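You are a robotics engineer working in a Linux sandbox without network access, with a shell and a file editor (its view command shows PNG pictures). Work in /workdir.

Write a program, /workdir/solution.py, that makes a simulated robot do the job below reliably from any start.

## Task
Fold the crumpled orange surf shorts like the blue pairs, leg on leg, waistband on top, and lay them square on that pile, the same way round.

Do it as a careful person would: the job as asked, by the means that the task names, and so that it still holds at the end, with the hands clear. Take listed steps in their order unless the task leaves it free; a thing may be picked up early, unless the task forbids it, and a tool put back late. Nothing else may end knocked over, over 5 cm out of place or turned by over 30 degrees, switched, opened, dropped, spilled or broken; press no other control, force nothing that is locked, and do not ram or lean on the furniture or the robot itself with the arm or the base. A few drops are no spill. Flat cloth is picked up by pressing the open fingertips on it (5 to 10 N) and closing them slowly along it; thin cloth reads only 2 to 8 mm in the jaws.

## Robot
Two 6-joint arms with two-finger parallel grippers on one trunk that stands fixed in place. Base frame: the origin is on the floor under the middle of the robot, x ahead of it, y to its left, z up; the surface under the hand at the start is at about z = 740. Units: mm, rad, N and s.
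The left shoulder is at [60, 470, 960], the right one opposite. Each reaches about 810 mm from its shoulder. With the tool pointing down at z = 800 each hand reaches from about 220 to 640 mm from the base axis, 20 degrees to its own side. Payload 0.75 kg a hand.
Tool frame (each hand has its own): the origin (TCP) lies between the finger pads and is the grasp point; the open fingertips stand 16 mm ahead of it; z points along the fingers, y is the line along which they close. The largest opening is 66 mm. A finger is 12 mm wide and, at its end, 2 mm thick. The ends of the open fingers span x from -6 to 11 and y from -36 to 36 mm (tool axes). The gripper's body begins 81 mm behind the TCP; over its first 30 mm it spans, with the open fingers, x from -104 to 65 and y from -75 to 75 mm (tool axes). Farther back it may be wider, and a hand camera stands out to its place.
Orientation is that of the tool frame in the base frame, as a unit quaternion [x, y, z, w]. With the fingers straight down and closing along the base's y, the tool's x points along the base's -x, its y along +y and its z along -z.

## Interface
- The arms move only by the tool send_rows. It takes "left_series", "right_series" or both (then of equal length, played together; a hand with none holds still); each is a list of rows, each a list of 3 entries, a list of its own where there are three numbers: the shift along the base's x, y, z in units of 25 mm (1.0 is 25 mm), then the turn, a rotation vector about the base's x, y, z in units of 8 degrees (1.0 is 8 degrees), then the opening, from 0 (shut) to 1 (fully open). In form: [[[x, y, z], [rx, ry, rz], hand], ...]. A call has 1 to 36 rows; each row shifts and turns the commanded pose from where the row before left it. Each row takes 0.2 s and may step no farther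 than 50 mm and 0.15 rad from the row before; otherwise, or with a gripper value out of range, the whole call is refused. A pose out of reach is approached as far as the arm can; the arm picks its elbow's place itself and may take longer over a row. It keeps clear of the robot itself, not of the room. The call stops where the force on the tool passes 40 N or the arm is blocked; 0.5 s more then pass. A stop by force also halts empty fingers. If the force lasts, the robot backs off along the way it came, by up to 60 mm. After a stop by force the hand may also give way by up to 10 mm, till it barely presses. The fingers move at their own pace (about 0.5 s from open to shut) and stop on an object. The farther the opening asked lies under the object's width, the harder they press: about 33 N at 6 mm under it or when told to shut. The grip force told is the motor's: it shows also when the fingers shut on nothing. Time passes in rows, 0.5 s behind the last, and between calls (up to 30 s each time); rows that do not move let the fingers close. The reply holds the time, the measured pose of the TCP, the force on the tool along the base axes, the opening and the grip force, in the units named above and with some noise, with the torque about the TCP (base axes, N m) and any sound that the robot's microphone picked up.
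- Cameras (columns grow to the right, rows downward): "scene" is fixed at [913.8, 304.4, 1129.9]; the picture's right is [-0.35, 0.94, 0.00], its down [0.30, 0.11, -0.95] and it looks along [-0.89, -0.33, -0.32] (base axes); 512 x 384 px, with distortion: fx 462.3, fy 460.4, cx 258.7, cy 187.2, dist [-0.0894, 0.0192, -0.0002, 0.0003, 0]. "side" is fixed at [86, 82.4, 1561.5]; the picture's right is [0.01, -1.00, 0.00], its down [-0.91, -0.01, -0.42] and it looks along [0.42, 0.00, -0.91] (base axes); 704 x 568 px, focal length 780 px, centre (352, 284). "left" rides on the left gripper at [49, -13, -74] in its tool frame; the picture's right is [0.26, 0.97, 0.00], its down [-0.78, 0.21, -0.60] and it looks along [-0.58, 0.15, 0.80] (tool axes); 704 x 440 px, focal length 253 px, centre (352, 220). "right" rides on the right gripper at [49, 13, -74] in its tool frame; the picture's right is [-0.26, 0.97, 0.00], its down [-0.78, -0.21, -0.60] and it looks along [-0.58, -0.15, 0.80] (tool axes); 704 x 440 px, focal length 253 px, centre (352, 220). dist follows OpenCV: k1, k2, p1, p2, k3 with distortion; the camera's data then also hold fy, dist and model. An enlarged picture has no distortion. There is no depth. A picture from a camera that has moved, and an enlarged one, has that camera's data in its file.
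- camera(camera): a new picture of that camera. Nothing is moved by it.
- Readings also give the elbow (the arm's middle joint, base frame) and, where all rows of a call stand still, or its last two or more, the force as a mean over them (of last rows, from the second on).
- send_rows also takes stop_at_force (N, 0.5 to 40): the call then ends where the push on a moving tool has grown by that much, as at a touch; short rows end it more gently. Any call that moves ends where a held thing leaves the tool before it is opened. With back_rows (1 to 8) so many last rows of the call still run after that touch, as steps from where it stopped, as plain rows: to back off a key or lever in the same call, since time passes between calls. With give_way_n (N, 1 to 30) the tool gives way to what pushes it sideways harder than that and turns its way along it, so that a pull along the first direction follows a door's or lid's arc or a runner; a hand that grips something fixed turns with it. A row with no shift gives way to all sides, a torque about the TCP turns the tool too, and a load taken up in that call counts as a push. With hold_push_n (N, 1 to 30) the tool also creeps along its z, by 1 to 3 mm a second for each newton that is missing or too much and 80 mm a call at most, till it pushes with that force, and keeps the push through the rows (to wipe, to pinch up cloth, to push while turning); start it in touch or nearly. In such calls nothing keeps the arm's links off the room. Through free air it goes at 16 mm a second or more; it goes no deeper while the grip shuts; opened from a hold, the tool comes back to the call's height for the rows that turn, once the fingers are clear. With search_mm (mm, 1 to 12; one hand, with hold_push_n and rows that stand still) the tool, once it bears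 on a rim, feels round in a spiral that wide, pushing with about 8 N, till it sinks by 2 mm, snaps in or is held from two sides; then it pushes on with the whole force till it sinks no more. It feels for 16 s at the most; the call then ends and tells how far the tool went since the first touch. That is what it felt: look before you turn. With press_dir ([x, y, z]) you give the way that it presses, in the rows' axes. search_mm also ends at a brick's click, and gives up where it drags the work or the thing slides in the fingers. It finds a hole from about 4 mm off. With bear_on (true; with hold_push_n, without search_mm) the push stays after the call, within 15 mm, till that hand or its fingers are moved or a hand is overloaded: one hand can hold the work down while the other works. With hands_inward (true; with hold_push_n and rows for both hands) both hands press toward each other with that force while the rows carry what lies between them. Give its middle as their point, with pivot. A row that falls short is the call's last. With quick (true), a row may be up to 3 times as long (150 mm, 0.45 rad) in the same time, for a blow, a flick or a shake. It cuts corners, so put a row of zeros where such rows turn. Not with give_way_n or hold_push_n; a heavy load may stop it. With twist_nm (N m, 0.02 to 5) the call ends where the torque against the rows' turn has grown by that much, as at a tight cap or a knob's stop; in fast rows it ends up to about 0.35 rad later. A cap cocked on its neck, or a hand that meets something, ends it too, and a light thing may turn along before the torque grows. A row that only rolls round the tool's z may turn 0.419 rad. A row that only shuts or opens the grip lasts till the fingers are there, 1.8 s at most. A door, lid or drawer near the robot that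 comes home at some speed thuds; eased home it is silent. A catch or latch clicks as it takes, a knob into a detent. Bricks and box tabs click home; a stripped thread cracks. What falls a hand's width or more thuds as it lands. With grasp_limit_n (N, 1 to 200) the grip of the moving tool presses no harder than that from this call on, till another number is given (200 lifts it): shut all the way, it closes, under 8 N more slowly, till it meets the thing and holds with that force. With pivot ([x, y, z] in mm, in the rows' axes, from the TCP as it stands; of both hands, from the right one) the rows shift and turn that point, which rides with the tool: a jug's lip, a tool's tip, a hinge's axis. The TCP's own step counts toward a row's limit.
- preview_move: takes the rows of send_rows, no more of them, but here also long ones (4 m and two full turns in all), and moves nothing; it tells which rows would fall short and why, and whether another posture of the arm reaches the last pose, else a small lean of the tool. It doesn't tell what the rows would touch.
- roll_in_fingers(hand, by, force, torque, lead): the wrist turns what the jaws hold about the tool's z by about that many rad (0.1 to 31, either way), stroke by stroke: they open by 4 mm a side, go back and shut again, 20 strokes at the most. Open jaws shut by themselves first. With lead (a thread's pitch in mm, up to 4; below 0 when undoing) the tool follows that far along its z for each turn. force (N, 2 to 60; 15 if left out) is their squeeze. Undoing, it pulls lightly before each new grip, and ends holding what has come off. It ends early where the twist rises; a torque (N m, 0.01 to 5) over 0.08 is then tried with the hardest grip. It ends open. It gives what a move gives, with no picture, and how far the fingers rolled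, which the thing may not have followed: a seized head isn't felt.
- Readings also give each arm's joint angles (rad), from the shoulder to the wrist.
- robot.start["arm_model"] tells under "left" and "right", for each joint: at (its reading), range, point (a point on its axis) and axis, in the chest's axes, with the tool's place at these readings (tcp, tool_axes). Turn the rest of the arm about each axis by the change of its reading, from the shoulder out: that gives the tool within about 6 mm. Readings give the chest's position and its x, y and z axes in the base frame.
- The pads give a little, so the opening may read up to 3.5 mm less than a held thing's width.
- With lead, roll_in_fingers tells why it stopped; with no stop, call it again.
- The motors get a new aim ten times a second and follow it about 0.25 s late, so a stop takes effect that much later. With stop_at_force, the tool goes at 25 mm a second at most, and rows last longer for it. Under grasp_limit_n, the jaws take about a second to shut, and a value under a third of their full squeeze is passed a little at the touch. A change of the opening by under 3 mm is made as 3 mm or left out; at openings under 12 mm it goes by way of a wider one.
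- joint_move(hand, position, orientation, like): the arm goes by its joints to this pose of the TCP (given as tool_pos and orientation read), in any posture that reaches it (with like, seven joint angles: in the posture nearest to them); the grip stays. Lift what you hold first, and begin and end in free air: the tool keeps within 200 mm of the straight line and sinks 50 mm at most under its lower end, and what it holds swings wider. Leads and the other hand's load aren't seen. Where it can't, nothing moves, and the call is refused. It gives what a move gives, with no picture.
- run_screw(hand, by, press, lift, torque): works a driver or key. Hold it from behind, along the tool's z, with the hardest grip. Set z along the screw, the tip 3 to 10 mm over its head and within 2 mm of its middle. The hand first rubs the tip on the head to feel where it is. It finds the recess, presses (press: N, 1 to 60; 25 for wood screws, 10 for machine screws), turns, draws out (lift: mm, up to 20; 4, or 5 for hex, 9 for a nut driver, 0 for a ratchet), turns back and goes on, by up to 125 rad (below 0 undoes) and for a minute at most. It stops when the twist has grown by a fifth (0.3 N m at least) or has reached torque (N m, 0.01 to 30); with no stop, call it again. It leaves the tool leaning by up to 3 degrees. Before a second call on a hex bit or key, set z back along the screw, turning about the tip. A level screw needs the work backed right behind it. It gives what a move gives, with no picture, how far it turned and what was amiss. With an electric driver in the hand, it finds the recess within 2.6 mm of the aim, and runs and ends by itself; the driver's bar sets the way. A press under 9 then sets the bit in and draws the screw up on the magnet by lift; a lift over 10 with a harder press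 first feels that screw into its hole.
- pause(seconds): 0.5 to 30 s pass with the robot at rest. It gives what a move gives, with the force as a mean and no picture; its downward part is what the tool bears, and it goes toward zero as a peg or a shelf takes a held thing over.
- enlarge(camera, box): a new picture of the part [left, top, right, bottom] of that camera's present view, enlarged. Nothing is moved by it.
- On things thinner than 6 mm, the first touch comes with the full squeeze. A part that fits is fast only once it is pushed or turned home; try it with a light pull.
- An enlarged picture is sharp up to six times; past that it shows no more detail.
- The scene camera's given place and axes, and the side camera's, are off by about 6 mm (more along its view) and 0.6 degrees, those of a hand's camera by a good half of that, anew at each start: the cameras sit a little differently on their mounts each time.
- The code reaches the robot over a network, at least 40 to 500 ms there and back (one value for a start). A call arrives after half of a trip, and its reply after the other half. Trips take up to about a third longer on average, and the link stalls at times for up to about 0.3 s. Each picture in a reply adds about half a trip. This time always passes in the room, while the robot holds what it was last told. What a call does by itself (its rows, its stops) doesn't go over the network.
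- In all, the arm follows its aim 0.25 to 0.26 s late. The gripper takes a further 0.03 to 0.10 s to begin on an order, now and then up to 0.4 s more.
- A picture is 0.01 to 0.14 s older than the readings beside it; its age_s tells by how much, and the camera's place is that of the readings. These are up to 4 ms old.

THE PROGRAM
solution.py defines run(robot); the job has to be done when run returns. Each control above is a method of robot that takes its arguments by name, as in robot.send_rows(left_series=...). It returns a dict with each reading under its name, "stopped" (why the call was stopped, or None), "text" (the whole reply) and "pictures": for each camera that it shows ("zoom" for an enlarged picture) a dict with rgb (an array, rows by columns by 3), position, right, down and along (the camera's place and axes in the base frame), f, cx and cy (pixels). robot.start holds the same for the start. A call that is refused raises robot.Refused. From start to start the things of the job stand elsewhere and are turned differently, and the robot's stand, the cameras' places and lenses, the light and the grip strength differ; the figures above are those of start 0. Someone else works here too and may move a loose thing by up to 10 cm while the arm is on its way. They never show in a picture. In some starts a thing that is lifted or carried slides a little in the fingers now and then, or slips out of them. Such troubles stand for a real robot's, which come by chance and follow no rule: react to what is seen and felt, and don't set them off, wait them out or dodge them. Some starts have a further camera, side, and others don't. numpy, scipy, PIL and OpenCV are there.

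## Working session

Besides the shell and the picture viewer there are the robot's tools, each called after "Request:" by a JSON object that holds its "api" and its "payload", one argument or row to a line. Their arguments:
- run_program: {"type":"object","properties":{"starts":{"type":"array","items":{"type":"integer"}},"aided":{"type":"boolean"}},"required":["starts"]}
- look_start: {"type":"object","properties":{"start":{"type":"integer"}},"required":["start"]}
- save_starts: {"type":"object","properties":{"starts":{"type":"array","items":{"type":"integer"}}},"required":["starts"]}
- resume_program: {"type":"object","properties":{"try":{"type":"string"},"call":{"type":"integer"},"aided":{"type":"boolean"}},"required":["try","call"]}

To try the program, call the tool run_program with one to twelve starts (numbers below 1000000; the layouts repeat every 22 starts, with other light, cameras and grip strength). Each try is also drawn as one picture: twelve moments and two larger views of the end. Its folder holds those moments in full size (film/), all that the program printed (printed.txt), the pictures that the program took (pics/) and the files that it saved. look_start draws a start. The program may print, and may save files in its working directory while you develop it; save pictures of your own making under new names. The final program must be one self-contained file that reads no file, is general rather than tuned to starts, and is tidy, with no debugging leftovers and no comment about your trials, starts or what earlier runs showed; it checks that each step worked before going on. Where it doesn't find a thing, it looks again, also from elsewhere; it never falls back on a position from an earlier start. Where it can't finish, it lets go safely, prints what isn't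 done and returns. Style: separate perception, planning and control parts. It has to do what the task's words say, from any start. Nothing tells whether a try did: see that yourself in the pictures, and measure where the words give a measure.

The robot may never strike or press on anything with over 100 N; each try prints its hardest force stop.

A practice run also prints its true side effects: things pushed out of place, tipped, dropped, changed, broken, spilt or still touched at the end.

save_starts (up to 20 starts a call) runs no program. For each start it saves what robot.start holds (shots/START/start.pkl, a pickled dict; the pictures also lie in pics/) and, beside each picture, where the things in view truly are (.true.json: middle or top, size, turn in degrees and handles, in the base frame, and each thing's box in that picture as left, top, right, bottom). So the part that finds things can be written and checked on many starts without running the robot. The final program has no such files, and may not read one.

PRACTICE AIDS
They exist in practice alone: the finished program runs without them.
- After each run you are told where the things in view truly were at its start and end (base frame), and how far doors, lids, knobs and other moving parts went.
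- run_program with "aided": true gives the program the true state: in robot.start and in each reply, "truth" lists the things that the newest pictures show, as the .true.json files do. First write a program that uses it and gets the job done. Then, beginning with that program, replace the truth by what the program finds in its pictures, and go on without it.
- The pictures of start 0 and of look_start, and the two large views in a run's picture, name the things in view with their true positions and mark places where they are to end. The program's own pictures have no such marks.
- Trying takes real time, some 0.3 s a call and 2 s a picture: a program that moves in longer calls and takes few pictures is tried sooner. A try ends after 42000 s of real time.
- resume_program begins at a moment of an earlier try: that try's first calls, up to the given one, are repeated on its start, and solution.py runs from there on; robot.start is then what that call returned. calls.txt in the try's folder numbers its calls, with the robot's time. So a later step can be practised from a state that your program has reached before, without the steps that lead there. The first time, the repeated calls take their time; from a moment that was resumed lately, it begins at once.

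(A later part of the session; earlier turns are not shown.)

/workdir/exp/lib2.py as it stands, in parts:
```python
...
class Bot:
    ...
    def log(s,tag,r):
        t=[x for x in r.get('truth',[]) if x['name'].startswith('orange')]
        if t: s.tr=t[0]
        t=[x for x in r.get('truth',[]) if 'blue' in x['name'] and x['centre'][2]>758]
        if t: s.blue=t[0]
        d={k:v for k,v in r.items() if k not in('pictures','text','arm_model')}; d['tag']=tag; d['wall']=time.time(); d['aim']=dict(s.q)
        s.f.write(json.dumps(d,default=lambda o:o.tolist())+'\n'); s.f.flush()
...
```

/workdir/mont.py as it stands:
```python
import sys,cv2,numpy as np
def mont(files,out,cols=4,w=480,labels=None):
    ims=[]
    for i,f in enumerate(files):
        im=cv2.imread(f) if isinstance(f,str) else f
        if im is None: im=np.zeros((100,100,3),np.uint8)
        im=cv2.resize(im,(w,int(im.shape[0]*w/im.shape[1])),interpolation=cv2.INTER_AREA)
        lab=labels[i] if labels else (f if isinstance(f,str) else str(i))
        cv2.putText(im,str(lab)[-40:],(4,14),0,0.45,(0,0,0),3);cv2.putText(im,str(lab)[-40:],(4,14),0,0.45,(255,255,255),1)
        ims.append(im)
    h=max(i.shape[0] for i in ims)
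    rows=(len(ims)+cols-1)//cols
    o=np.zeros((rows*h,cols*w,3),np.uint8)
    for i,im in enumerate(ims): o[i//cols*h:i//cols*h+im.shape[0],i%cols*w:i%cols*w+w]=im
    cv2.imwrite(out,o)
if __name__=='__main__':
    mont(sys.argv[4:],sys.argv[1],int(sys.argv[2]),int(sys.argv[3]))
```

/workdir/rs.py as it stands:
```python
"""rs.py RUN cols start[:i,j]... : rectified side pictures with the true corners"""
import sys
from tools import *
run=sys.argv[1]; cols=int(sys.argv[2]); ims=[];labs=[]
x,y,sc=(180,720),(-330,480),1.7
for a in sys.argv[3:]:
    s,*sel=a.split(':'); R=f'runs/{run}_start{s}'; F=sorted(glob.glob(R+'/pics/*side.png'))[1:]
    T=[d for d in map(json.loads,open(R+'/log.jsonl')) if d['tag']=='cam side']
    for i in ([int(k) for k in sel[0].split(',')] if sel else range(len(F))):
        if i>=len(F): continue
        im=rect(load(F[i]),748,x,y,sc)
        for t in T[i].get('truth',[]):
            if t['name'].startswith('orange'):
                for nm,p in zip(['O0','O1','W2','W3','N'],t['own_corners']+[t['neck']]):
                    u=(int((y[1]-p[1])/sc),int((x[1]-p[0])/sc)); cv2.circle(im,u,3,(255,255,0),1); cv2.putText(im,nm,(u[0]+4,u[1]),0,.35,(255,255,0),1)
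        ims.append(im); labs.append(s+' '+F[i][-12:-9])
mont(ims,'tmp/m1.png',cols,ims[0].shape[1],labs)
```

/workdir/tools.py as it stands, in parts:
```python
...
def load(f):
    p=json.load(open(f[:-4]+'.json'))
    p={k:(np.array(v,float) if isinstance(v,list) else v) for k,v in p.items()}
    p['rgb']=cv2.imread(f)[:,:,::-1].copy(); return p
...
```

View /workdir/tmp/m1.png

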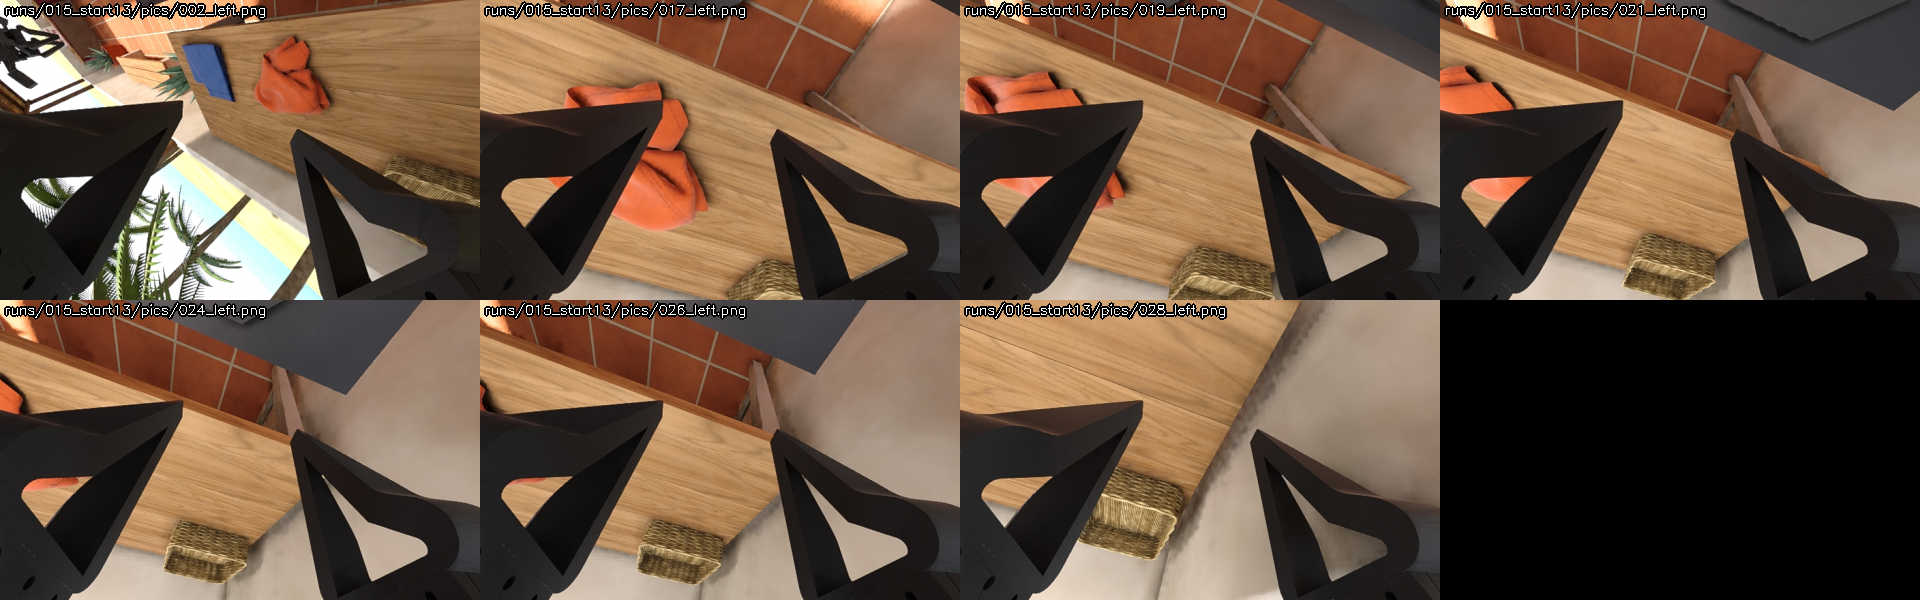

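Request:
{"api": "run_program", "payload": {
  "starts": [0,3,5,7,11,12,15,16,6,10,18,8],
  "aided": true
}}

```text
start 0: the program ran to its end; ended at 58 s after 55 calls; force stops 0; side effects: none; picture: runs/017_start0/film.png
truly, at the start (base frame, mm): orange surf shorts middle [443.0, 123.0, 767.0], its own corners (two of the hem, then the upper outer ends) [[492.0, 92.0, 741.0], [467.0, 214.0, 741.0], [479.0, 158.0, 753.0], [531.0, 136.0, 741.0]], the middle of its top edge [446.0, 265.0, 773.0], 24% lying open; folded blue shorts middle [436.0, -410.0, 764.0], turned -89.0 degrees; folded blue shorts middle [428.0, -413.0, 748.0], turned -91.0 degrees
truly, at the end (base frame, mm): orange surf shorts middle [416.0, 24.0, 748.0], its own corners (two of the hem, then the upper outer ends) [[516.0, -203.0, 749.0], [459.0, -222.0, 741.0], [513.0, 239.0, 742.0], [449.0, 254.0, 780.0]], the middle of its top edge [316.0, 263.0, 751.0], 46% lying open; folded blue shorts middle [436.0, -410.0, 764.0], turned -89.0 degrees; folded blue shorts middle [428.0, -413.0, 748.0], turned -91.0 degrees
variant 0; pile err -1 1 , -2 0 cam 6; heap turn err 0 wide 3 4 , 4 3 close -0 7 , 3 -13 lean 5 -6; touch 737 trail 5 1 -3 | d 20 (1 3 -1) 1.9 | d 30 (1 4 -2) 1.9 | d 40 (1 4 -2) 2.6 shut 47.0 [2.6, 5.9]; held 54.4 [2.2, 3.7]; dO 61 dW 66;

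start 3: the program ran to its end; ended at 62 s after 57 calls; force stops 0; side effects: none; picture: runs/017_start3/film.png
truly, at the start (base frame, mm): orange surf shorts middle [474.0, 66.0, 767.0], its own corners (two of the hem, then the upper outer ends) [[513.0, 24.0, 741.0], [522.0, 148.0, 741.0], [519.0, 90.0, 753.0], [562.0, 54.0, 741.0]], the middle of its top edge [516.0, 203.0, 773.0], 24% lying open; folded blue shorts middle [436.0, -360.0, 764.0], turned -89.0 degrees; folded blue shorts middle [428.0, -363.0, 748.0], turned -91.0 degrees
truly, at the end (base frame, mm): orange surf shorts middle [453.0, -215.0, 776.0], its own corners (two of the hem, then the upper outer ends) [[435.0, -332.0, 774.0], [533.0, -101.0, 741.0], [619.0, -137.0, 761.0], [569.0, -302.0, 813.0]], the middle of its top edge [563.0, -133.0, 782.0], 38% lying open
variant 1; pile err -5 18 , 2 10 cam 2; heap turn err 1 wide 2 4 , 6 3 close -1 7 , -9 -1 lean 6 -13; touch 734 trail 5 -2 8 | d 20 (-3 3 -8) 5.6 shut 29.8 [1.7, 4.2]; held 37.1 [1.7, 4.5]; dO 55 dW 1; top err -4 CH 358 583 24; CH 352.0 604.0; shut 49.3 [7.3, 8.1]; !52 t=54.5 left hand out of reach,  row 23 (row 23: the arm can't take that pose from this posture; short by 8.; hang 54.5 [6.2, 2.5]; c [ 332. -203.]; 
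seen 19 325 -147 220 | O0 138 130, O1 241 -99, W2 326 -61, W3 273 103, N 270 -66 box 24 208, 304 124, 321 -99, 73 -165 top 818 t 62.1;

start 5: the program ran to its end; ended at 74 s after 59 calls; force stops 0; side effects: none; picture: runs/017_start5/film.png
truly, at the start (base frame, mm): orange surf shorts middle [480.0, 6.0, 767.0], its own corners (two of the hem, then the upper outer ends) [[526.0, -30.0, 741.0], [514.0, 94.0, 741.0], [520.0, 37.0, 753.0], [570.0, 9.0, 741.0]], the middle of its top edge [499.0, 147.0, 773.0], 24% lying open; folded blue shorts middle [436.0, -410.0, 764.0], turned -89.0 degrees; folded blue shorts middle [428.0, -413.0, 748.0], turned -91.0 degrees
truly, at the end (base frame, mm): orange surf shorts middle [368.0, -349.0, 784.0], its own corners (two of the hem, then the upper outer ends) [[358.0, -437.0, 778.0], [480.0, -432.0, 786.0], [540.0, -335.0, 778.0], [533.0, -336.0, 809.0]], the middle of its top edge [459.0, -184.0, 755.0], 27% lying open; folded blue shorts middle [436.0, -410.0, 764.0], turned -89.0 degrees; folded blue shorts middle [428.0, -413.0, 748.0], turned -91.0 degrees
variant 2; pile err -4 12 , 0 5 cam 3; heap turn err -0 wide -0 5 , 2 9 close -2 9 , -5 3 lean 0 -0; touch 740 trail 5 -2 1 | d 20 (2 2 -1) 4.1 shut 36.0 [4.1, 4.6]; held 43.3 [4.1, 3.8]; dO 14 dW 17; top err 10 CH 300 563 -8; CH 295.0 575.0; shut 55.2 [7.8, 4.9]; !51 t=61.1 left hand out of reach,  row 24 (row 24: the arm can't take that pose from this posture; short by 8.; hang 61.1 [4.1, 3.5]; !53 t=62.3 left hand out of reach,  row 1 (row 1: the arm can't take that pose from this posture; short by 19.0; !54 t=65.0 left hand out of reach,  row 1 (row 1: joint 6 at its end (1 is at the shoulder); short by 11.0 mm a; c [ 332.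 -246.]; !56 t=70.3 left hand out of reach,  row 3 (row 3: the arm can't take that pose from this posture; short by 6.0 ; !58 t=73.9 left hand out of reach,  row 1 (row 1: the arm can't take that pose from this posture; short by 33.0; 
seen -8 215 -50 273 | O0 61 184, O1 183 181, W2 244 85, W3 237 86, N 166 -67 box -56 44, 0 265, 244 85, 166 -67 top 834 t 73.9;

start 7: the program ran to its end; ended at 61 s after 57 calls; force stops 1, the hardest at 40 N; side effects: none; picture: runs/017_start7/film.png
truly, at the start (base frame, mm): orange surf shorts middle [488.0, 18.0, 767.0], its own corners (two of the hem, then the upper outer ends) [[536.0, -14.0, 741.0], [515.0, 108.0, 741.0], [525.0, 51.0, 753.0], [576.0, 28.0, 741.0]], the middle of its top edge [496.0, 160.0, 773.0], 24% lying open; folded blue shorts middle [436.0, -410.0, 764.0], turned -89.0 degrees; folded blue shorts middle [428.0, -413.0, 748.0], turned -91.0 degrees
truly, at the end (base frame, mm): orange surf shorts middle [403.0, 11.0, 749.0], its own corners (two of the hem, then the upper outer ends) [[479.0, -191.0, 762.0], [505.0, -238.0, 755.0], [497.0, 229.0, 745.0], [439.0, 241.0, 774.0]], the middle of its top edge [301.0, 242.0, 755.0], 46% lying open; folded blue shorts middle [436.0, -410.0, 764.0], turned -89.0 degrees; folded blue shorts middle [428.0, -413.0, 748.0], turned -91.0 degrees
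variant 3; pile err 9 2 , 7 -5 cam 4; heap turn err -1 wide -7 -0 , -6 7 close 1 8 , 1 1 lean 0 -0; !35 t=31.1 stopped in row 8 (left h the force on the tool passed its limit at 40 N (the readings are from after; touch 751 trail 1 -2 -0 | d 20 (1 2 -0) 2.5 | d 30 (3 2 -2) 2.8 | d 40 (1 4 -5) 3.3 shut 49.2 [3.3, 6.7]; held 56.7 [2.8, 6.2]; dO 54 dW 59;

start 11: the program ran to its end; ended at 43 s after 43 calls; force stops 0; side effects: none; picture: runs/017_start11/film.png
truly, at the start (base frame, mm): orange surf shorts middle [469.0, 63.0, 767.0], its own corners (two of the hem, then the upper outer ends) [[505.0, 19.0, 741.0], [520.0, 143.0, 741.0], [514.0, 85.0, 753.0], [556.0, 48.0, 741.0]], the middle of its top edge [516.0, 198.0, 773.0], 24% lying open; folded blue shorts middle [436.0, -410.0, 764.0], turned -89.0 degrees; folded blue shorts middle [428.0, -413.0, 748.0], turned -91.0 degrees
truly, at the end (base frame, mm): orange surf shorts middle [432.0, 96.0, 754.0], its own corners (two of the hem, then the upper outer ends) [[552.0, -191.0, 754.0], [608.0, 256.0, 751.0], [419.0, 176.0, 784.0], [465.0, 251.0, 762.0]], the middle of its top edge [309.0, 250.0, 777.0], 48% lying open; folded blue shorts middle [436.0, -410.0, 764.0], turned -89.0 degrees; folded blue shorts middle [428.0, -413.0, 748.0], turned -91.0 degrees
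variant 4; pile err 0 7 , 2 2 cam 2; heap turn err 1 wide 4 -3 , 4 -8 close 5 2 , -2 -6 lean 5 -11; touch 738 trail 5 -4 8 | d 20 (-2 3 -9) 4.6 shut 32.0 [4.6, 1.9]; held 39.3 [4.6, 2.3]; dO 451 dW 88;

start 12: the program ran to its end; ended at 60 s after 51 calls; force stops 0; side effects: none; picture: runs/017_start12/film.png
truly, at the start (base frame, mm): orange surf shorts middle [491.0, 3.0, 767.0], its own corners (two of the hem, then the upper outer ends) [[534.0, -34.0, 741.0], [529.0, 90.0, 741.0], [532.0, 32.0, 753.0], [580.0, 2.0, 741.0]], the middle of its top edge [517.0, 144.0, 773.0], 24% lying open; folded blue shorts middle [436.0, -410.0, 764.0], turned -89.0 degrees; folded blue shorts middle [428.0, -413.0, 748.0], turned -91.0 degrees
truly, at the end (base frame, mm): orange surf shorts middle [408.0, 7.0, 749.0], its own corners (two of the hem, then the upper outer ends) [[494.0, -201.0, 760.0], [499.0, -240.0, 756.0], [507.0, 220.0, 746.0], [440.0, 242.0, 774.0]], the middle of its top edge [309.0, 240.0, 750.0], 45% lying open; folded blue shorts middle [436.0, -410.0, 764.0], turned -89.0 degrees; folded blue shorts middle [428.0, -413.0, 748.0], turned -91.0 degrees
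variant 5; pile err 13 10 , 13 -6 cam 2; heap turn err -1 wide 1 -11 , -4 -11 close 2 -4 , 1 5 lean 0 -0; touch 741 trail 6 -3 6 | d 20 (3 2 1) 3.0 | d 30 (3 3 -2) 3.0 | d 40 (4 5 -2) 2.8 shut 48.6 [2.8, 6.4]; held 56.0 [2.8, 5.3]; dO 40 dW 71;

start 15: the program ran to its end; ended at 41 s after 41 calls; force stops 0; side effects: none; picture: runs/017_start15/film.png
truly, at the start (base frame, mm): orange surf shorts middle [465.0, 72.0, 767.0], its own corners (two of the hem, then the upper outer ends) [[511.0, 37.0, 741.0], [497.0, 160.0, 741.0], [504.0, 103.0, 753.0], [554.0, 77.0, 741.0]], the middle of its top edge [481.0, 213.0, 773.0], 24% lying open; folded blue shorts middle [436.0, -410.0, 764.0], turned -89.0 degrees; folded blue shorts middle [428.0, -413.0, 748.0], turned -91.0 degrees
truly, at the end (base frame, mm): orange surf shorts middle [371.0, 57.0, 756.0], its own corners (two of the hem, then the upper outer ends) [[498.0, -189.0, 741.0], [484.0, -14.0, 756.0], [382.0, 146.0, 754.0], [457.0, 240.0, 762.0]], the middle of its top edge [326.0, 251.0, 772.0], 43% lying open; folded blue shorts middle [436.0, -410.0, 764.0], turned -89.0 degrees; folded blue shorts middle [428.0, -413.0, 748.0], turned -91.0 degrees
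variant 6; pile err 6 4 , 6 -2 cam 2; heap turn err -1 wide -6 2 , -4 11 close 1 9 , 3 1 lean 1 -2; touch 748 trail 4 -1 -1 | d 20 (-1 2 -2) 6.4 shut 30.7 [6.4, 6.2]; held 37.9 [6.6, 4.8]; dO 176 dW 120;

start 16: the program ran to its end; ended at 48 s after 50 calls; force stops 0; side effects: none; picture: runs/017_start16/film.png
truly, at the start (base frame, mm): orange surf shorts middle [455.0, 94.0, 767.0], its own corners (two of the hem, then the upper outer ends) [[507.0, 70.0, 741.0], [468.0, 187.0, 741.0], [487.0, 133.0, 753.0], [541.0, 117.0, 741.0]], the middle of its top edge [441.0, 236.0, 773.0], 24% lying open; folded blue shorts middle [436.0, -410.0, 764.0], turned -89.0 degrees; folded blue shorts middle [428.0, -413.0, 748.0], turned -91.0 degrees
truly, at the end (base frame, mm): orange surf shorts middle [370.0, 28.0, 757.0], its own corners (two of the hem, then the upper outer ends) [[487.0, -169.0, 741.0], [428.0, 17.0, 741.0], [332.0, 146.0, 764.0], [401.0, 99.0, 766.0]], the middle of its top edge [312.0, 241.0, 753.0], 34% lying open; folded blue shorts middle [436.0, -410.0, 764.0], turned -89.0 degrees; folded blue shorts middle [428.0, -413.0, 748.0], turned -91.0 degrees
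variant 7; pile err 6 1 , 5 -4 cam 3; heap turn err -1 wide 1 -6 , -5 -6 close 1 -0 , 1 -2 lean 0 -0; touch 738 trail 6 -1 -3 | d 20 (2 2 -2) 2.7 | d 30 (3 3 -2) 3.6 shut 37.6 [3.8, 6.6]; held 44.8 [2.7, 5.7]; dO 195 dW 83;

start 6: the program ran to its end; ended at 89 s after 67 calls; force stops 0; side effects: none; picture: runs/017_start6/film.png
truly, at the start (base frame, mm): orange surf shorts middle [447.0, 39.0, 767.0], its own corners (two of the hem, then the upper outer ends) [[496.0, 9.0, 741.0], [471.0, 130.0, 741.0], [483.0, 74.0, 753.0], [535.0, 52.0, 741.0]], the middle of its top edge [450.0, 181.0, 773.0], 24% lying open
truly, at the end (base frame, mm): orange surf shorts middle [401.0, -327.0, 783.0], its own corners (two of the hem, then the upper outer ends) [[467.0, -449.0, 785.0], [529.0, -404.0, 777.0], [563.0, -304.0, 778.0], [554.0, -349.0, 789.0]], the middle of its top edge [490.0, -177.0, 777.0], 28% lying open
variant 8; pile err -12 10 , 1 10 cam 5; heap turn err 2 wide 1 14 , 10 15 close -8 13 , -4 -4 lean 0 -0; touch 740 trail 6 -3 -0 | d 20 (1 0 -1) 1.8 | d 30 (2 1 -1) 3.5 shut 48.7 [3.5, 4.5]; held 56.2 [3.1, 3.5]; dO 20 dW 39; top err 12 CH 284 551 6; CH 275.0 574.0; shut 70.2 [7.7, 7.7]; !60 t=76.0 left hand out of reach,  row 24 (row 24: the arm can't take that pose from this posture; short by 12; hang 76.0 [3.5, 5.6]; !62 t=80.4 left hand out of reach,  row 13 (row 13: the arm can't take that pose from this posture; short by 24; !63 t=83.3 stopped in row 2 (right  the held thing left the tool; the commanded pose is now the measured one; c [ 324. -249.]; 
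seen -7 279 -72 252 | O0 169 198, O1 232 154, W2 268 55, W3 258 100, N 197 -74 box -2 -20, 25 245, 239 154, 199 -74 top 826 t 88.3;

start 10: the program ran to its end; ended at 88 s after 62 calls; force stops 0; side effects: none; picture: runs/017_start10/film.png
truly, at the start (base frame, mm): orange surf shorts middle [464.0, 24.0, 767.0], its own corners (two of the hem, then the upper outer ends) [[505.0, -16.0, 741.0], [507.0, 108.0, 741.0], [507.0, 51.0, 753.0], [553.0, 18.0, 741.0]], the middle of its top edge [498.0, 163.0, 773.0], 24% lying open
truly, at the end (base frame, mm): orange surf shorts middle [391.0, -345.0, 787.0], its own corners (two of the hem, then the upper outer ends) [[410.0, -464.0, 773.0], [467.0, -397.0, 781.0], [556.0, -338.0, 774.0], [563.0, -344.0, 802.0]], the middle of its top edge [493.0, -182.0, 759.0], 26% lying open
variant 9; pile err 6 0 , 5 -6 cam 2; heap turn err -1 wide -5 2 , -4 8 close -1 8 , 4 -4 lean 0 -0; touch 745 trail 3 -1 1 | d 20 (-0 2 -0) 3.0 | d 30 (-0 4 -4) 4.2 shut 46.3 [3.6, 6.8]; held 53.8 [3.6, 5.2]; dO 16 dW 17; top err 7 CH 284 547 -1; CH 286.0 537.0; shut 68.5 [3.6, 7.8]; !54 t=74.2 left hand out of reach,  row 24 (row 24: the arm can't take that pose from this posture; short by 16; hang 74.2 [3.6, 6.8]; !56 t=75.7 left hand out of reach,  row 1 (row 1: the arm can't take that pose from this posture; short by 19.0; !57 t=76.8 left hand out of reach,  row 1 (row 1: the arm can't take that pose from this posture; short by 28.0; c [ 343. -242.]; !59 t=83.9 left hand out of reach,  row 3 (row 3: the arm can't take that pose from this posture; short by 15.0; !60 t=85.2 left hand out of reach,  row 1 (row 1: the arm can't take that pose from this posture; short by 38.0; 
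seen -37 282 -59 267 | O0 112 212, O1 170 146, W2 260 89, W3 267 95, N 200 -68 box -34 30, 6 261, 269 94, 200 -68 top 835 t 87.6;

start 18: the program ran to its end; ended at 96 s after 72 calls; force stops 0; side effects: none; picture: runs/017_start18/film.png
truly, at the start (base frame, mm): orange surf shorts middle [476.0, 23.0, 767.0], its own corners (two of the hem, then the upper outer ends) [[518.0, -17.0, 741.0], [519.0, 108.0, 741.0], [519.0, 50.0, 753.0], [565.0, 17.0, 741.0]], the middle of its top edge [509.0, 162.0, 773.0], 24% lying open; folded blue shorts middle [436.0, -410.0, 764.0], turned -89.0 degrees; folded blue shorts middle [428.0, -413.0, 748.0], turned -91.0 degrees
truly, at the end (base frame, mm): orange surf shorts middle [392.0, -321.0, 781.0], its own corners (two of the hem, then the upper outer ends) [[419.0, -444.0, 773.0], [507.0, -415.0, 774.0], [545.0, -290.0, 774.0], [555.0, -277.0, 804.0]], the middle of its top edge [459.0, -137.0, 752.0], 29% lying open
variant 10; pile err -10 12 , 2 10 cam 5; heap turn err 1 wide -2 12 , 7 14 close -8 12 , -4 -1 lean 0 -0; touch 734 trail 4 -2 2 | d 20 (0 1 -0) 0.0 | d 30 (0 2 -3) 1.6 | d 40 (-1 2 -3) 3.1 shut 56.8 [3.1, 4.3]; held 64.1 [3.5, 3.9]; dO 13 dW 33; top err 5 CH 286 551 -1; CH 276.0 562.0; shut 77.8 [7.0, 4.7]; !65 t=83.5 left hand out of reach,  row 23 (row 23: the arm can't take that pose from this posture; short by 13; hang 83.5 [4.3, 4.3]; !67 t=85.1 left hand out of reach,  row 1 (row 1: the arm can't take that pose from this posture; short by 15.0; !68 t=86.7 left hand out of reach,  row 1 (row 1: the arm can't take that pose from this posture; short by 30.0; !69 t=90.5 stopped in row 7 (right  the arm was blocked; the commanded pose is now the measured one; c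 [ 336. -236.]; 
seen -31 293 -101 264 | O0 121 192, O1 210 165, W2 250 40, W3 260 28, N 167 -114 box -37 -9, 50 259, 263 29, 167 -114 top 821 t 95.8;

start 8: the program ran to its end; ended at 54 s after 47 calls; force stops 0; side effects: none; picture: runs/017_start8/film.png
truly, at the start (base frame, mm): orange surf shorts middle [451.0, 93.0, 767.0], its own corners (two of the hem, then the upper outer ends) [[491.0, 52.0, 741.0], [497.0, 176.0, 741.0], [495.0, 118.0, 753.0], [539.0, 84.0, 741.0]], the middle of its top edge [489.0, 231.0, 773.0], 24% lying open; folded blue shorts middle [436.0, -410.0, 764.0], turned -89.0 degrees; folded blue shorts middle [428.0, -413.0, 748.0], turned -91.0 degrees
truly, at the end (base frame, mm): orange surf shorts middle [433.0, 116.0, 758.0], its own corners (two of the hem, then the upper outer ends) [[574.0, -100.0, 742.0], [538.0, 74.0, 751.0], [396.0, 190.0, 790.0], [430.0, 301.0, 753.0]], the middle of its top edge [305.0, 256.0, 784.0], 37% lying open; folded blue shorts middle [436.0, -410.0, 764.0], turned -89.0 degrees; folded blue shorts middle [428.0, -413.0, 748.0], turned -91.0 degrees
variant 11; pile err 6 14 , 10 4 cam 2; drag 25 -60 moved 18 -50 turn 6 warp -2 1, -1 -0, 0 -0, 1 2, 1 -3; heap turn err -7 wide -0 -14 , -14 14 close 8 -2 , -7 21 lean 1 -2; touch 751 trail 4 0 5 | d 20 (-2 5 -5) 6.5 shut 40.4 [6.5, 5.8]; !42 t=47.5 stopped in row 29 (right the held thing left the tool; the commanded pose is now the measured one; held 50.4 [5.8, 0.0]; dO 178 dW 116;
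```

```bash
cd /workdir; python rs.py 017 4 0:0 7:0 12:0 5:0 6:0 10:0 18:0 3:0 11:0 15:0 16:0 8:0
```

```text
(no output)
```

View /workdir/tmp/m1.png

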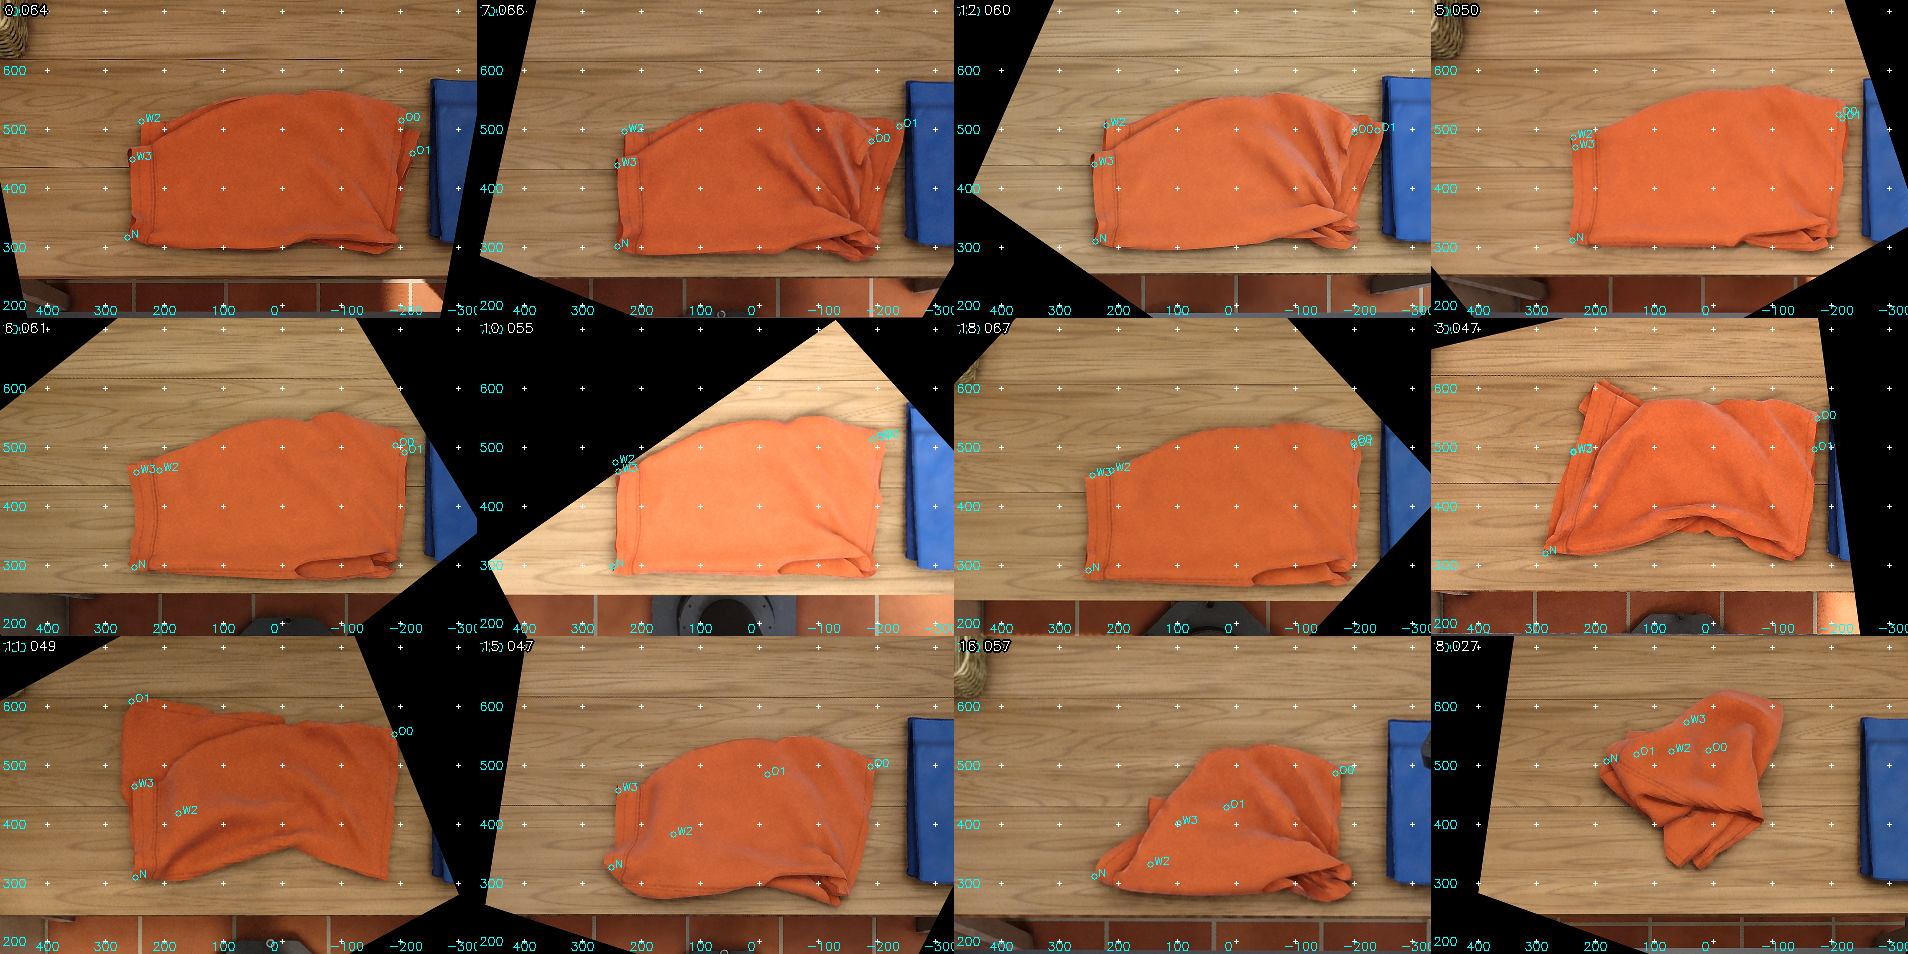

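```bash
cd /workdir; python - <<'E'
from tools import *
ims=[];labs=[]
g=lambda im:np.clip(255*(im/255.)**.7,0,255).astype(np.uint8)
for s in (0,7,12,5,6,10,18,3,11,15,16,8):
    R=f'runs/017_start{s}'; F=[f for f in sorted(glob.glob(R+'/pics/*left.png'))[1:] if load(f)['position'][2]<860 and load(f)['along'][2]>-.6]
    for f in F[:2]:
        ims.append(g(np.rot90(cv2.imread(f)[40:280,230:500],-1).copy())); labs.append(f'{s} '+f[-12:-9])
mont(ims,'tmp/m1.png',6,320,labs)
E
```

```text
(no output)
```

View /workdir/tmp/m1.png

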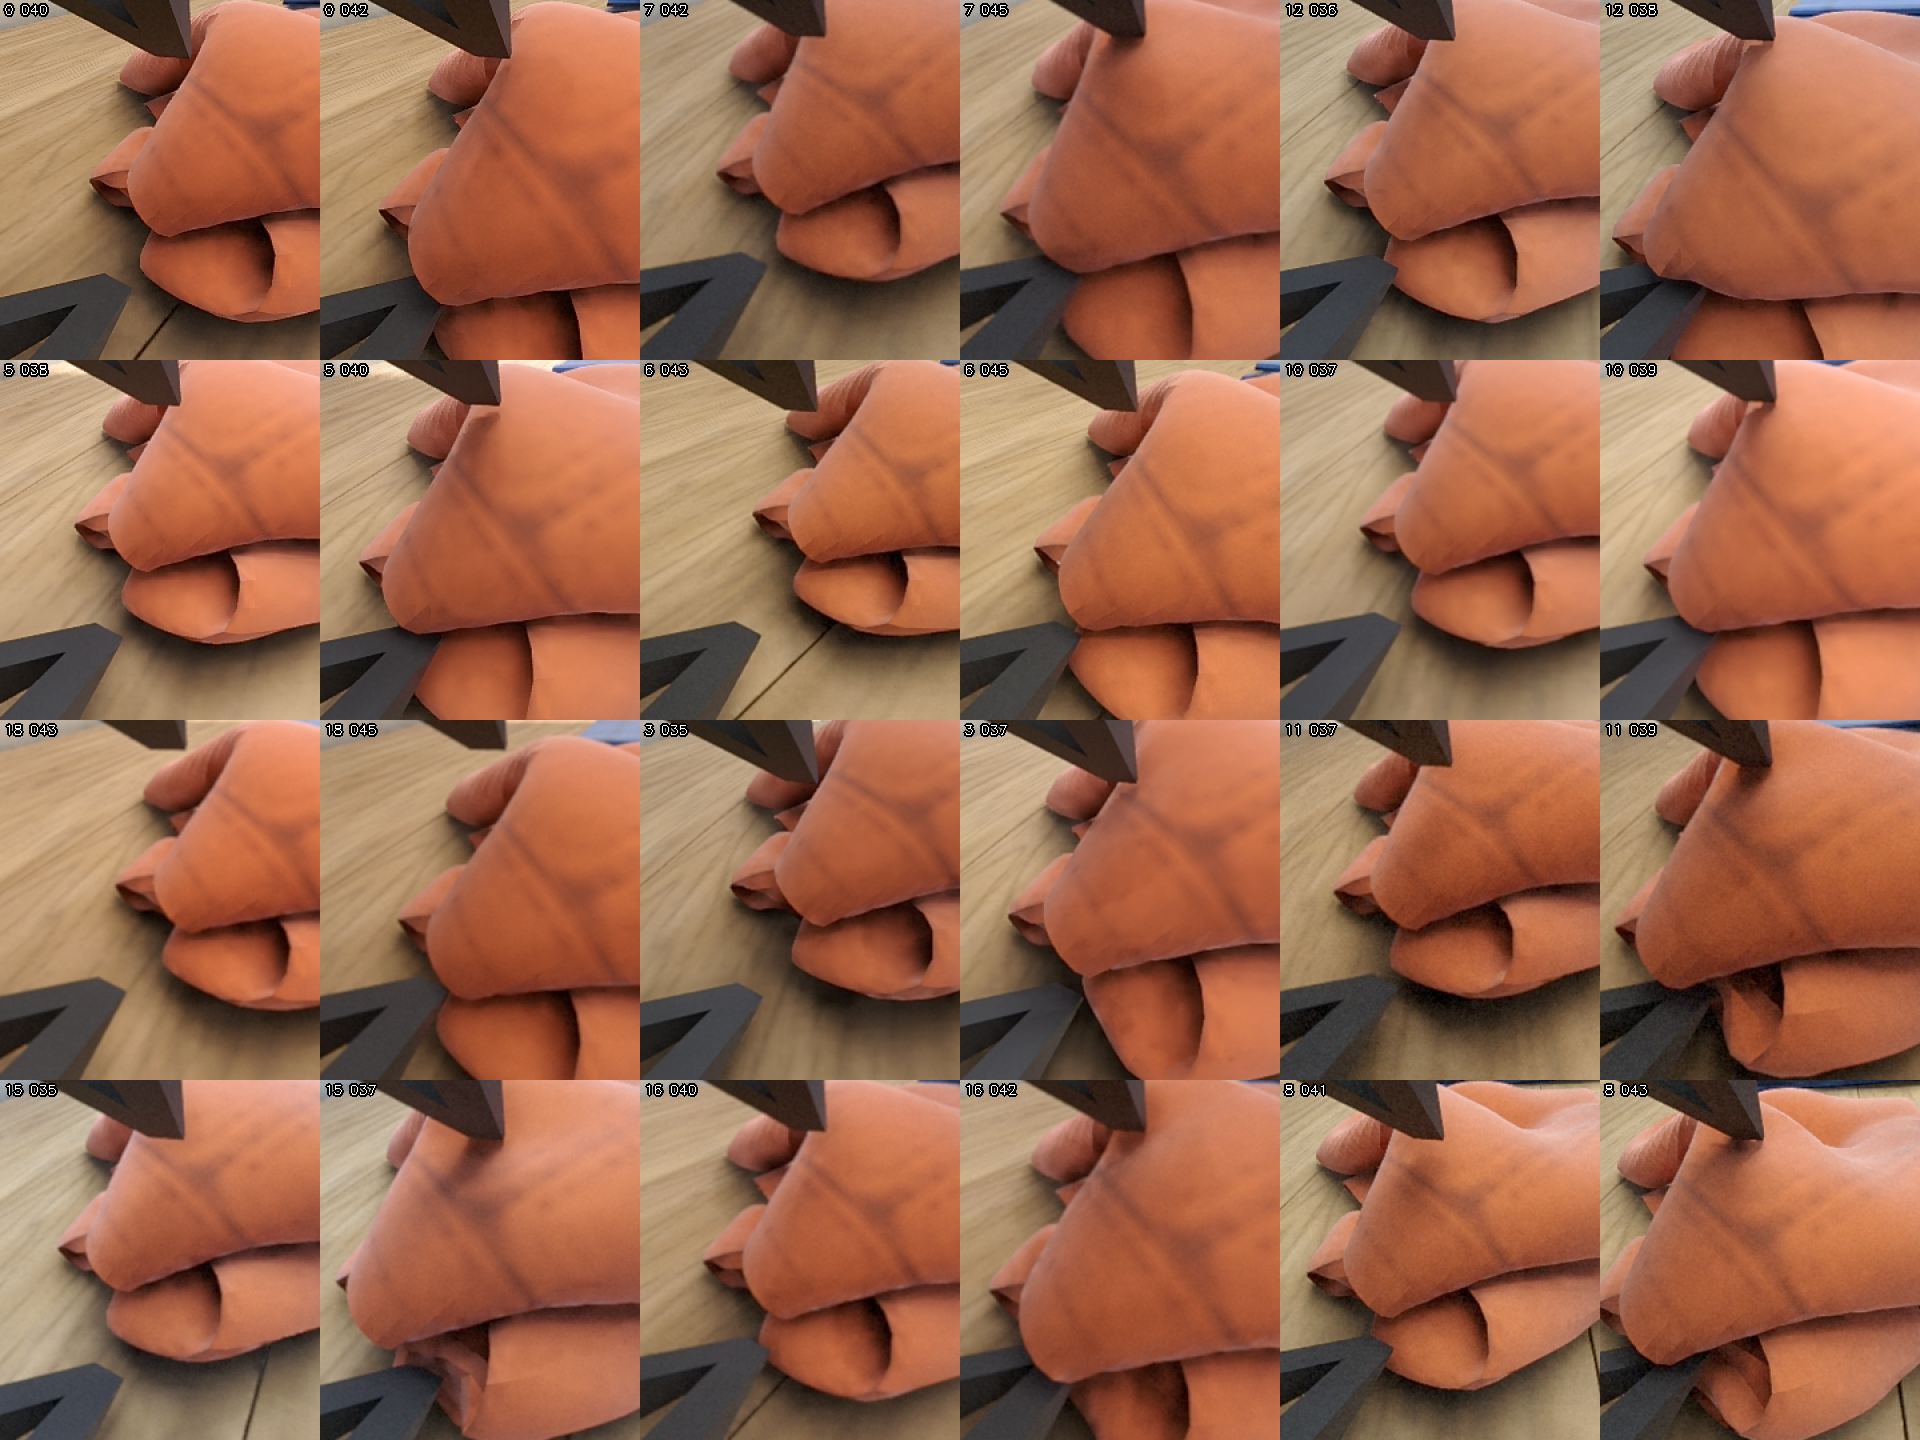

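```bash
cd /workdir; python - <<'E'
import json,pickle,numpy as np
np.set_printoptions(suppress=True,precision=0,linewidth=200)
s=pickle.load(open('shots/0/start.pkl','rb')); m=s['arm_model']['left']
for j in (m['joints'] if 'joints' in m else m): print(j)
for st,a,b in ((5,49,58),(3,51,56),(18,64,69)):
    for l in open(f'runs/017_start{st}/log.jsonl'):
        d=json.loads(l)
        if a<=d['call']<=b and 'left_joint angles' in d and d['tag']=='move': print(st,d['call'],np.degrees(d['left_joint angles']),np.array(d['aim']['left'][:6]),[v for k,v in d.items() if 'out of reach' in k])
for l in open('runs/011_start7/log.jsonl'):
    d=json.loads(l)
    if d['tag'] in('carry','lay','rel'): print(d['tag'],np.degrees(d['left_joint angles']),d['left_tool_pos'])
E
grep -n "def joints" -A14 exp/lib2.py
```

```text
at
range
point
axis
slides
tcp
tool_axes
5 50 [ 62.  54.   0.  62.  -2.  65. 154.] [307. -13. 737.  90.   0.  -0.] []
5 51 [ 45.  46.   0.  49. -14.   1.  66.] [ 604.  -75. 1082.    7.   84.    0.] ["row 24 (row 24: the arm can't take that pose from this posture; short by 8.0 mm and 0.07 rad)"]
5 53 [ 46.  46.   0.  48. -15.   1.  66.] [ 598.  -82. 1079.    6.   84.    0.] ["row 1 (row 1: the arm can't take that pose from this posture; short by 19.0 mm and 0.052 rad)"]
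5 54 [ 48.  47.   0.  49. -15.   1.  67.] [ 575. -107. 1067.    4.   84.    0.] ['row 1 (row 1: joint 6 at its end (1 is at the shoulder); short by 11.0 mm and 0.017 rad)']
5 55 [ 71.  62.   0.  54.  92.  -1. -25.] [ 332. -246.  798.   -0.   60.    0.] []
5 56 [ 68.  59.   0.  61. 104.  -2. -36.] [ 343. -204.  800.    2.   59.    2.] ["row 3 (row 3: the arm can't take that pose from this posture; short by 6.0 mm and 0.0 rad)"]
5 57 [66. 34.  0. 94. -6. -8. 72.] [ 312. -116.  878.   -0.   60.    0.] []
5 58 [ 65.  25.   0. 102. -18.  -1.  81.] [315. -70. 906.  -1.  54.  -0.] ["row 1 (row 1: the arm can't take that pose from this posture; short by 33.0 mm and 0.07 rad)"]
3 51 [ 55.  54.   0.  61.  -2.  65. 147.] [364.  16. 737.  90.   0.  -0.] []
3 52 [ 45.  47.   0.  49. -11.   2.  63.] [ 607.  -75. 1055.    8.   82.    0.] ["row 23 (row 23: the arm can't take that pose from this posture; short by 8.0 mm and 0.07 rad)"]
3 54 [69. 62.  0. 45. -2. 33. 69.] [ 332. -203.  798.   -1.   39.    0.] []
3 55 [65. 28.  0. 91. -3. 21. 67.] [312. -73. 878.  -1.  39.   0.] []
3 56 [ 45. -10.   0. 109.   0.  58.  45.] [ 330.  200. 1000.    0.   20.    0.] []
18 64 [ 63.  51.   0.  67.  -2.  62. 155.] [289.  -9. 737.  90.   0.  -0.] []
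18 65 [ 47.  45.   0.  52. -20.   2.  75.] [ 586.  -87. 1057.    9.   81.    1.] ["row 23 (row 23: the arm can't take that pose from this posture; short by 13.0 mm and 0.087 rad)"]
18 67 [ 48.  46.   0.  51. -21.   1.  76.] [ 579.  -97. 1052.    8.   81.    1.] ["row 1 (row 1: the arm can't take that pose from this posture; short by 15.0 mm and 0.052 rad)"]
18 68 [ 49.  47.   0.  51. -23.   1.  77.] [ 563. -113. 1048.    6.   81.    0.] ["row 1 (row 1: the arm can't take that pose from this posture; short by 30.0 mm and 0.035 rad)"]
18 69 [69. 59.  0. 55. 29. -0. 38.] [ 336. -236.  851.   -2.   66.    0.] []
lay [ 44.  23.   0. 119.   0.  37.  34.] [317.4, 220.4, 776.2]
rel [ 44.  12.   0. 117.   0.  52.  34.] [312.1, 225.1, 856.4]
carry [47. 57.  0. 31. -5.  7. 52.] [594.1, -102.7, 1058.7]
lay [72. 70.  0. 35. -3. 22. 74.] [291.5, -244.5, 804.9]
rel [ 69.  35.   0.  90. -12.   3.  81.] [279.3, -112.1, 870.3]
39:def joints(h,p,R):
40-    w=np.asarray(p)-199.7*R[:,2]-SH[h]; psi=np.arctan2(w[1],w[0]); r=np.hypot(w[0],w[1]); d=min(np.linalg.norm(w),605.8)
41-    el=np.arctan2(w[2],r)-np.arccos((d*d+300**2-305.9**2)/(2*d*300))
42-    f=np.array([np.cos(psi)*np.cos(el),np.sin(psi)*np.cos(el),np.sin(el)]); y=np.array([-np.sin(psi),np.cos(psi),0]); u=np.cross(f,y)
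43-    z=R[:,2]; q5=np.arccos(np.clip(f@z,-1,1)); q4=np.arctan2(z@y,-z@u)
44-    if abs(q4)>2.6: q4-=np.pi*np.sign(q4); q5=-q5
45-    a=np.cos(q4)*y+np.sin(q4)*u
46-    q6=np.arctan2(-np.cross(a,R[:,1])@z,a@R[:,1])
47-    return np.linalg.norm(w),np.degrees([q4,q5,q6])
48-class Bot:
49-    def __init__(s,robot):
50-        s.r=robot; s.last=robot.start; s.q={}; s.f=open('log.jsonl','w'); s.tr=None; s.blue=None; s.quiet=True
51-        for h in SH: s.sync(h,1.0 if s.last[h+'_opening']>30 else 0.0)
52-        s.log('start',s.last)
53-    def sync(s,h,g):
```

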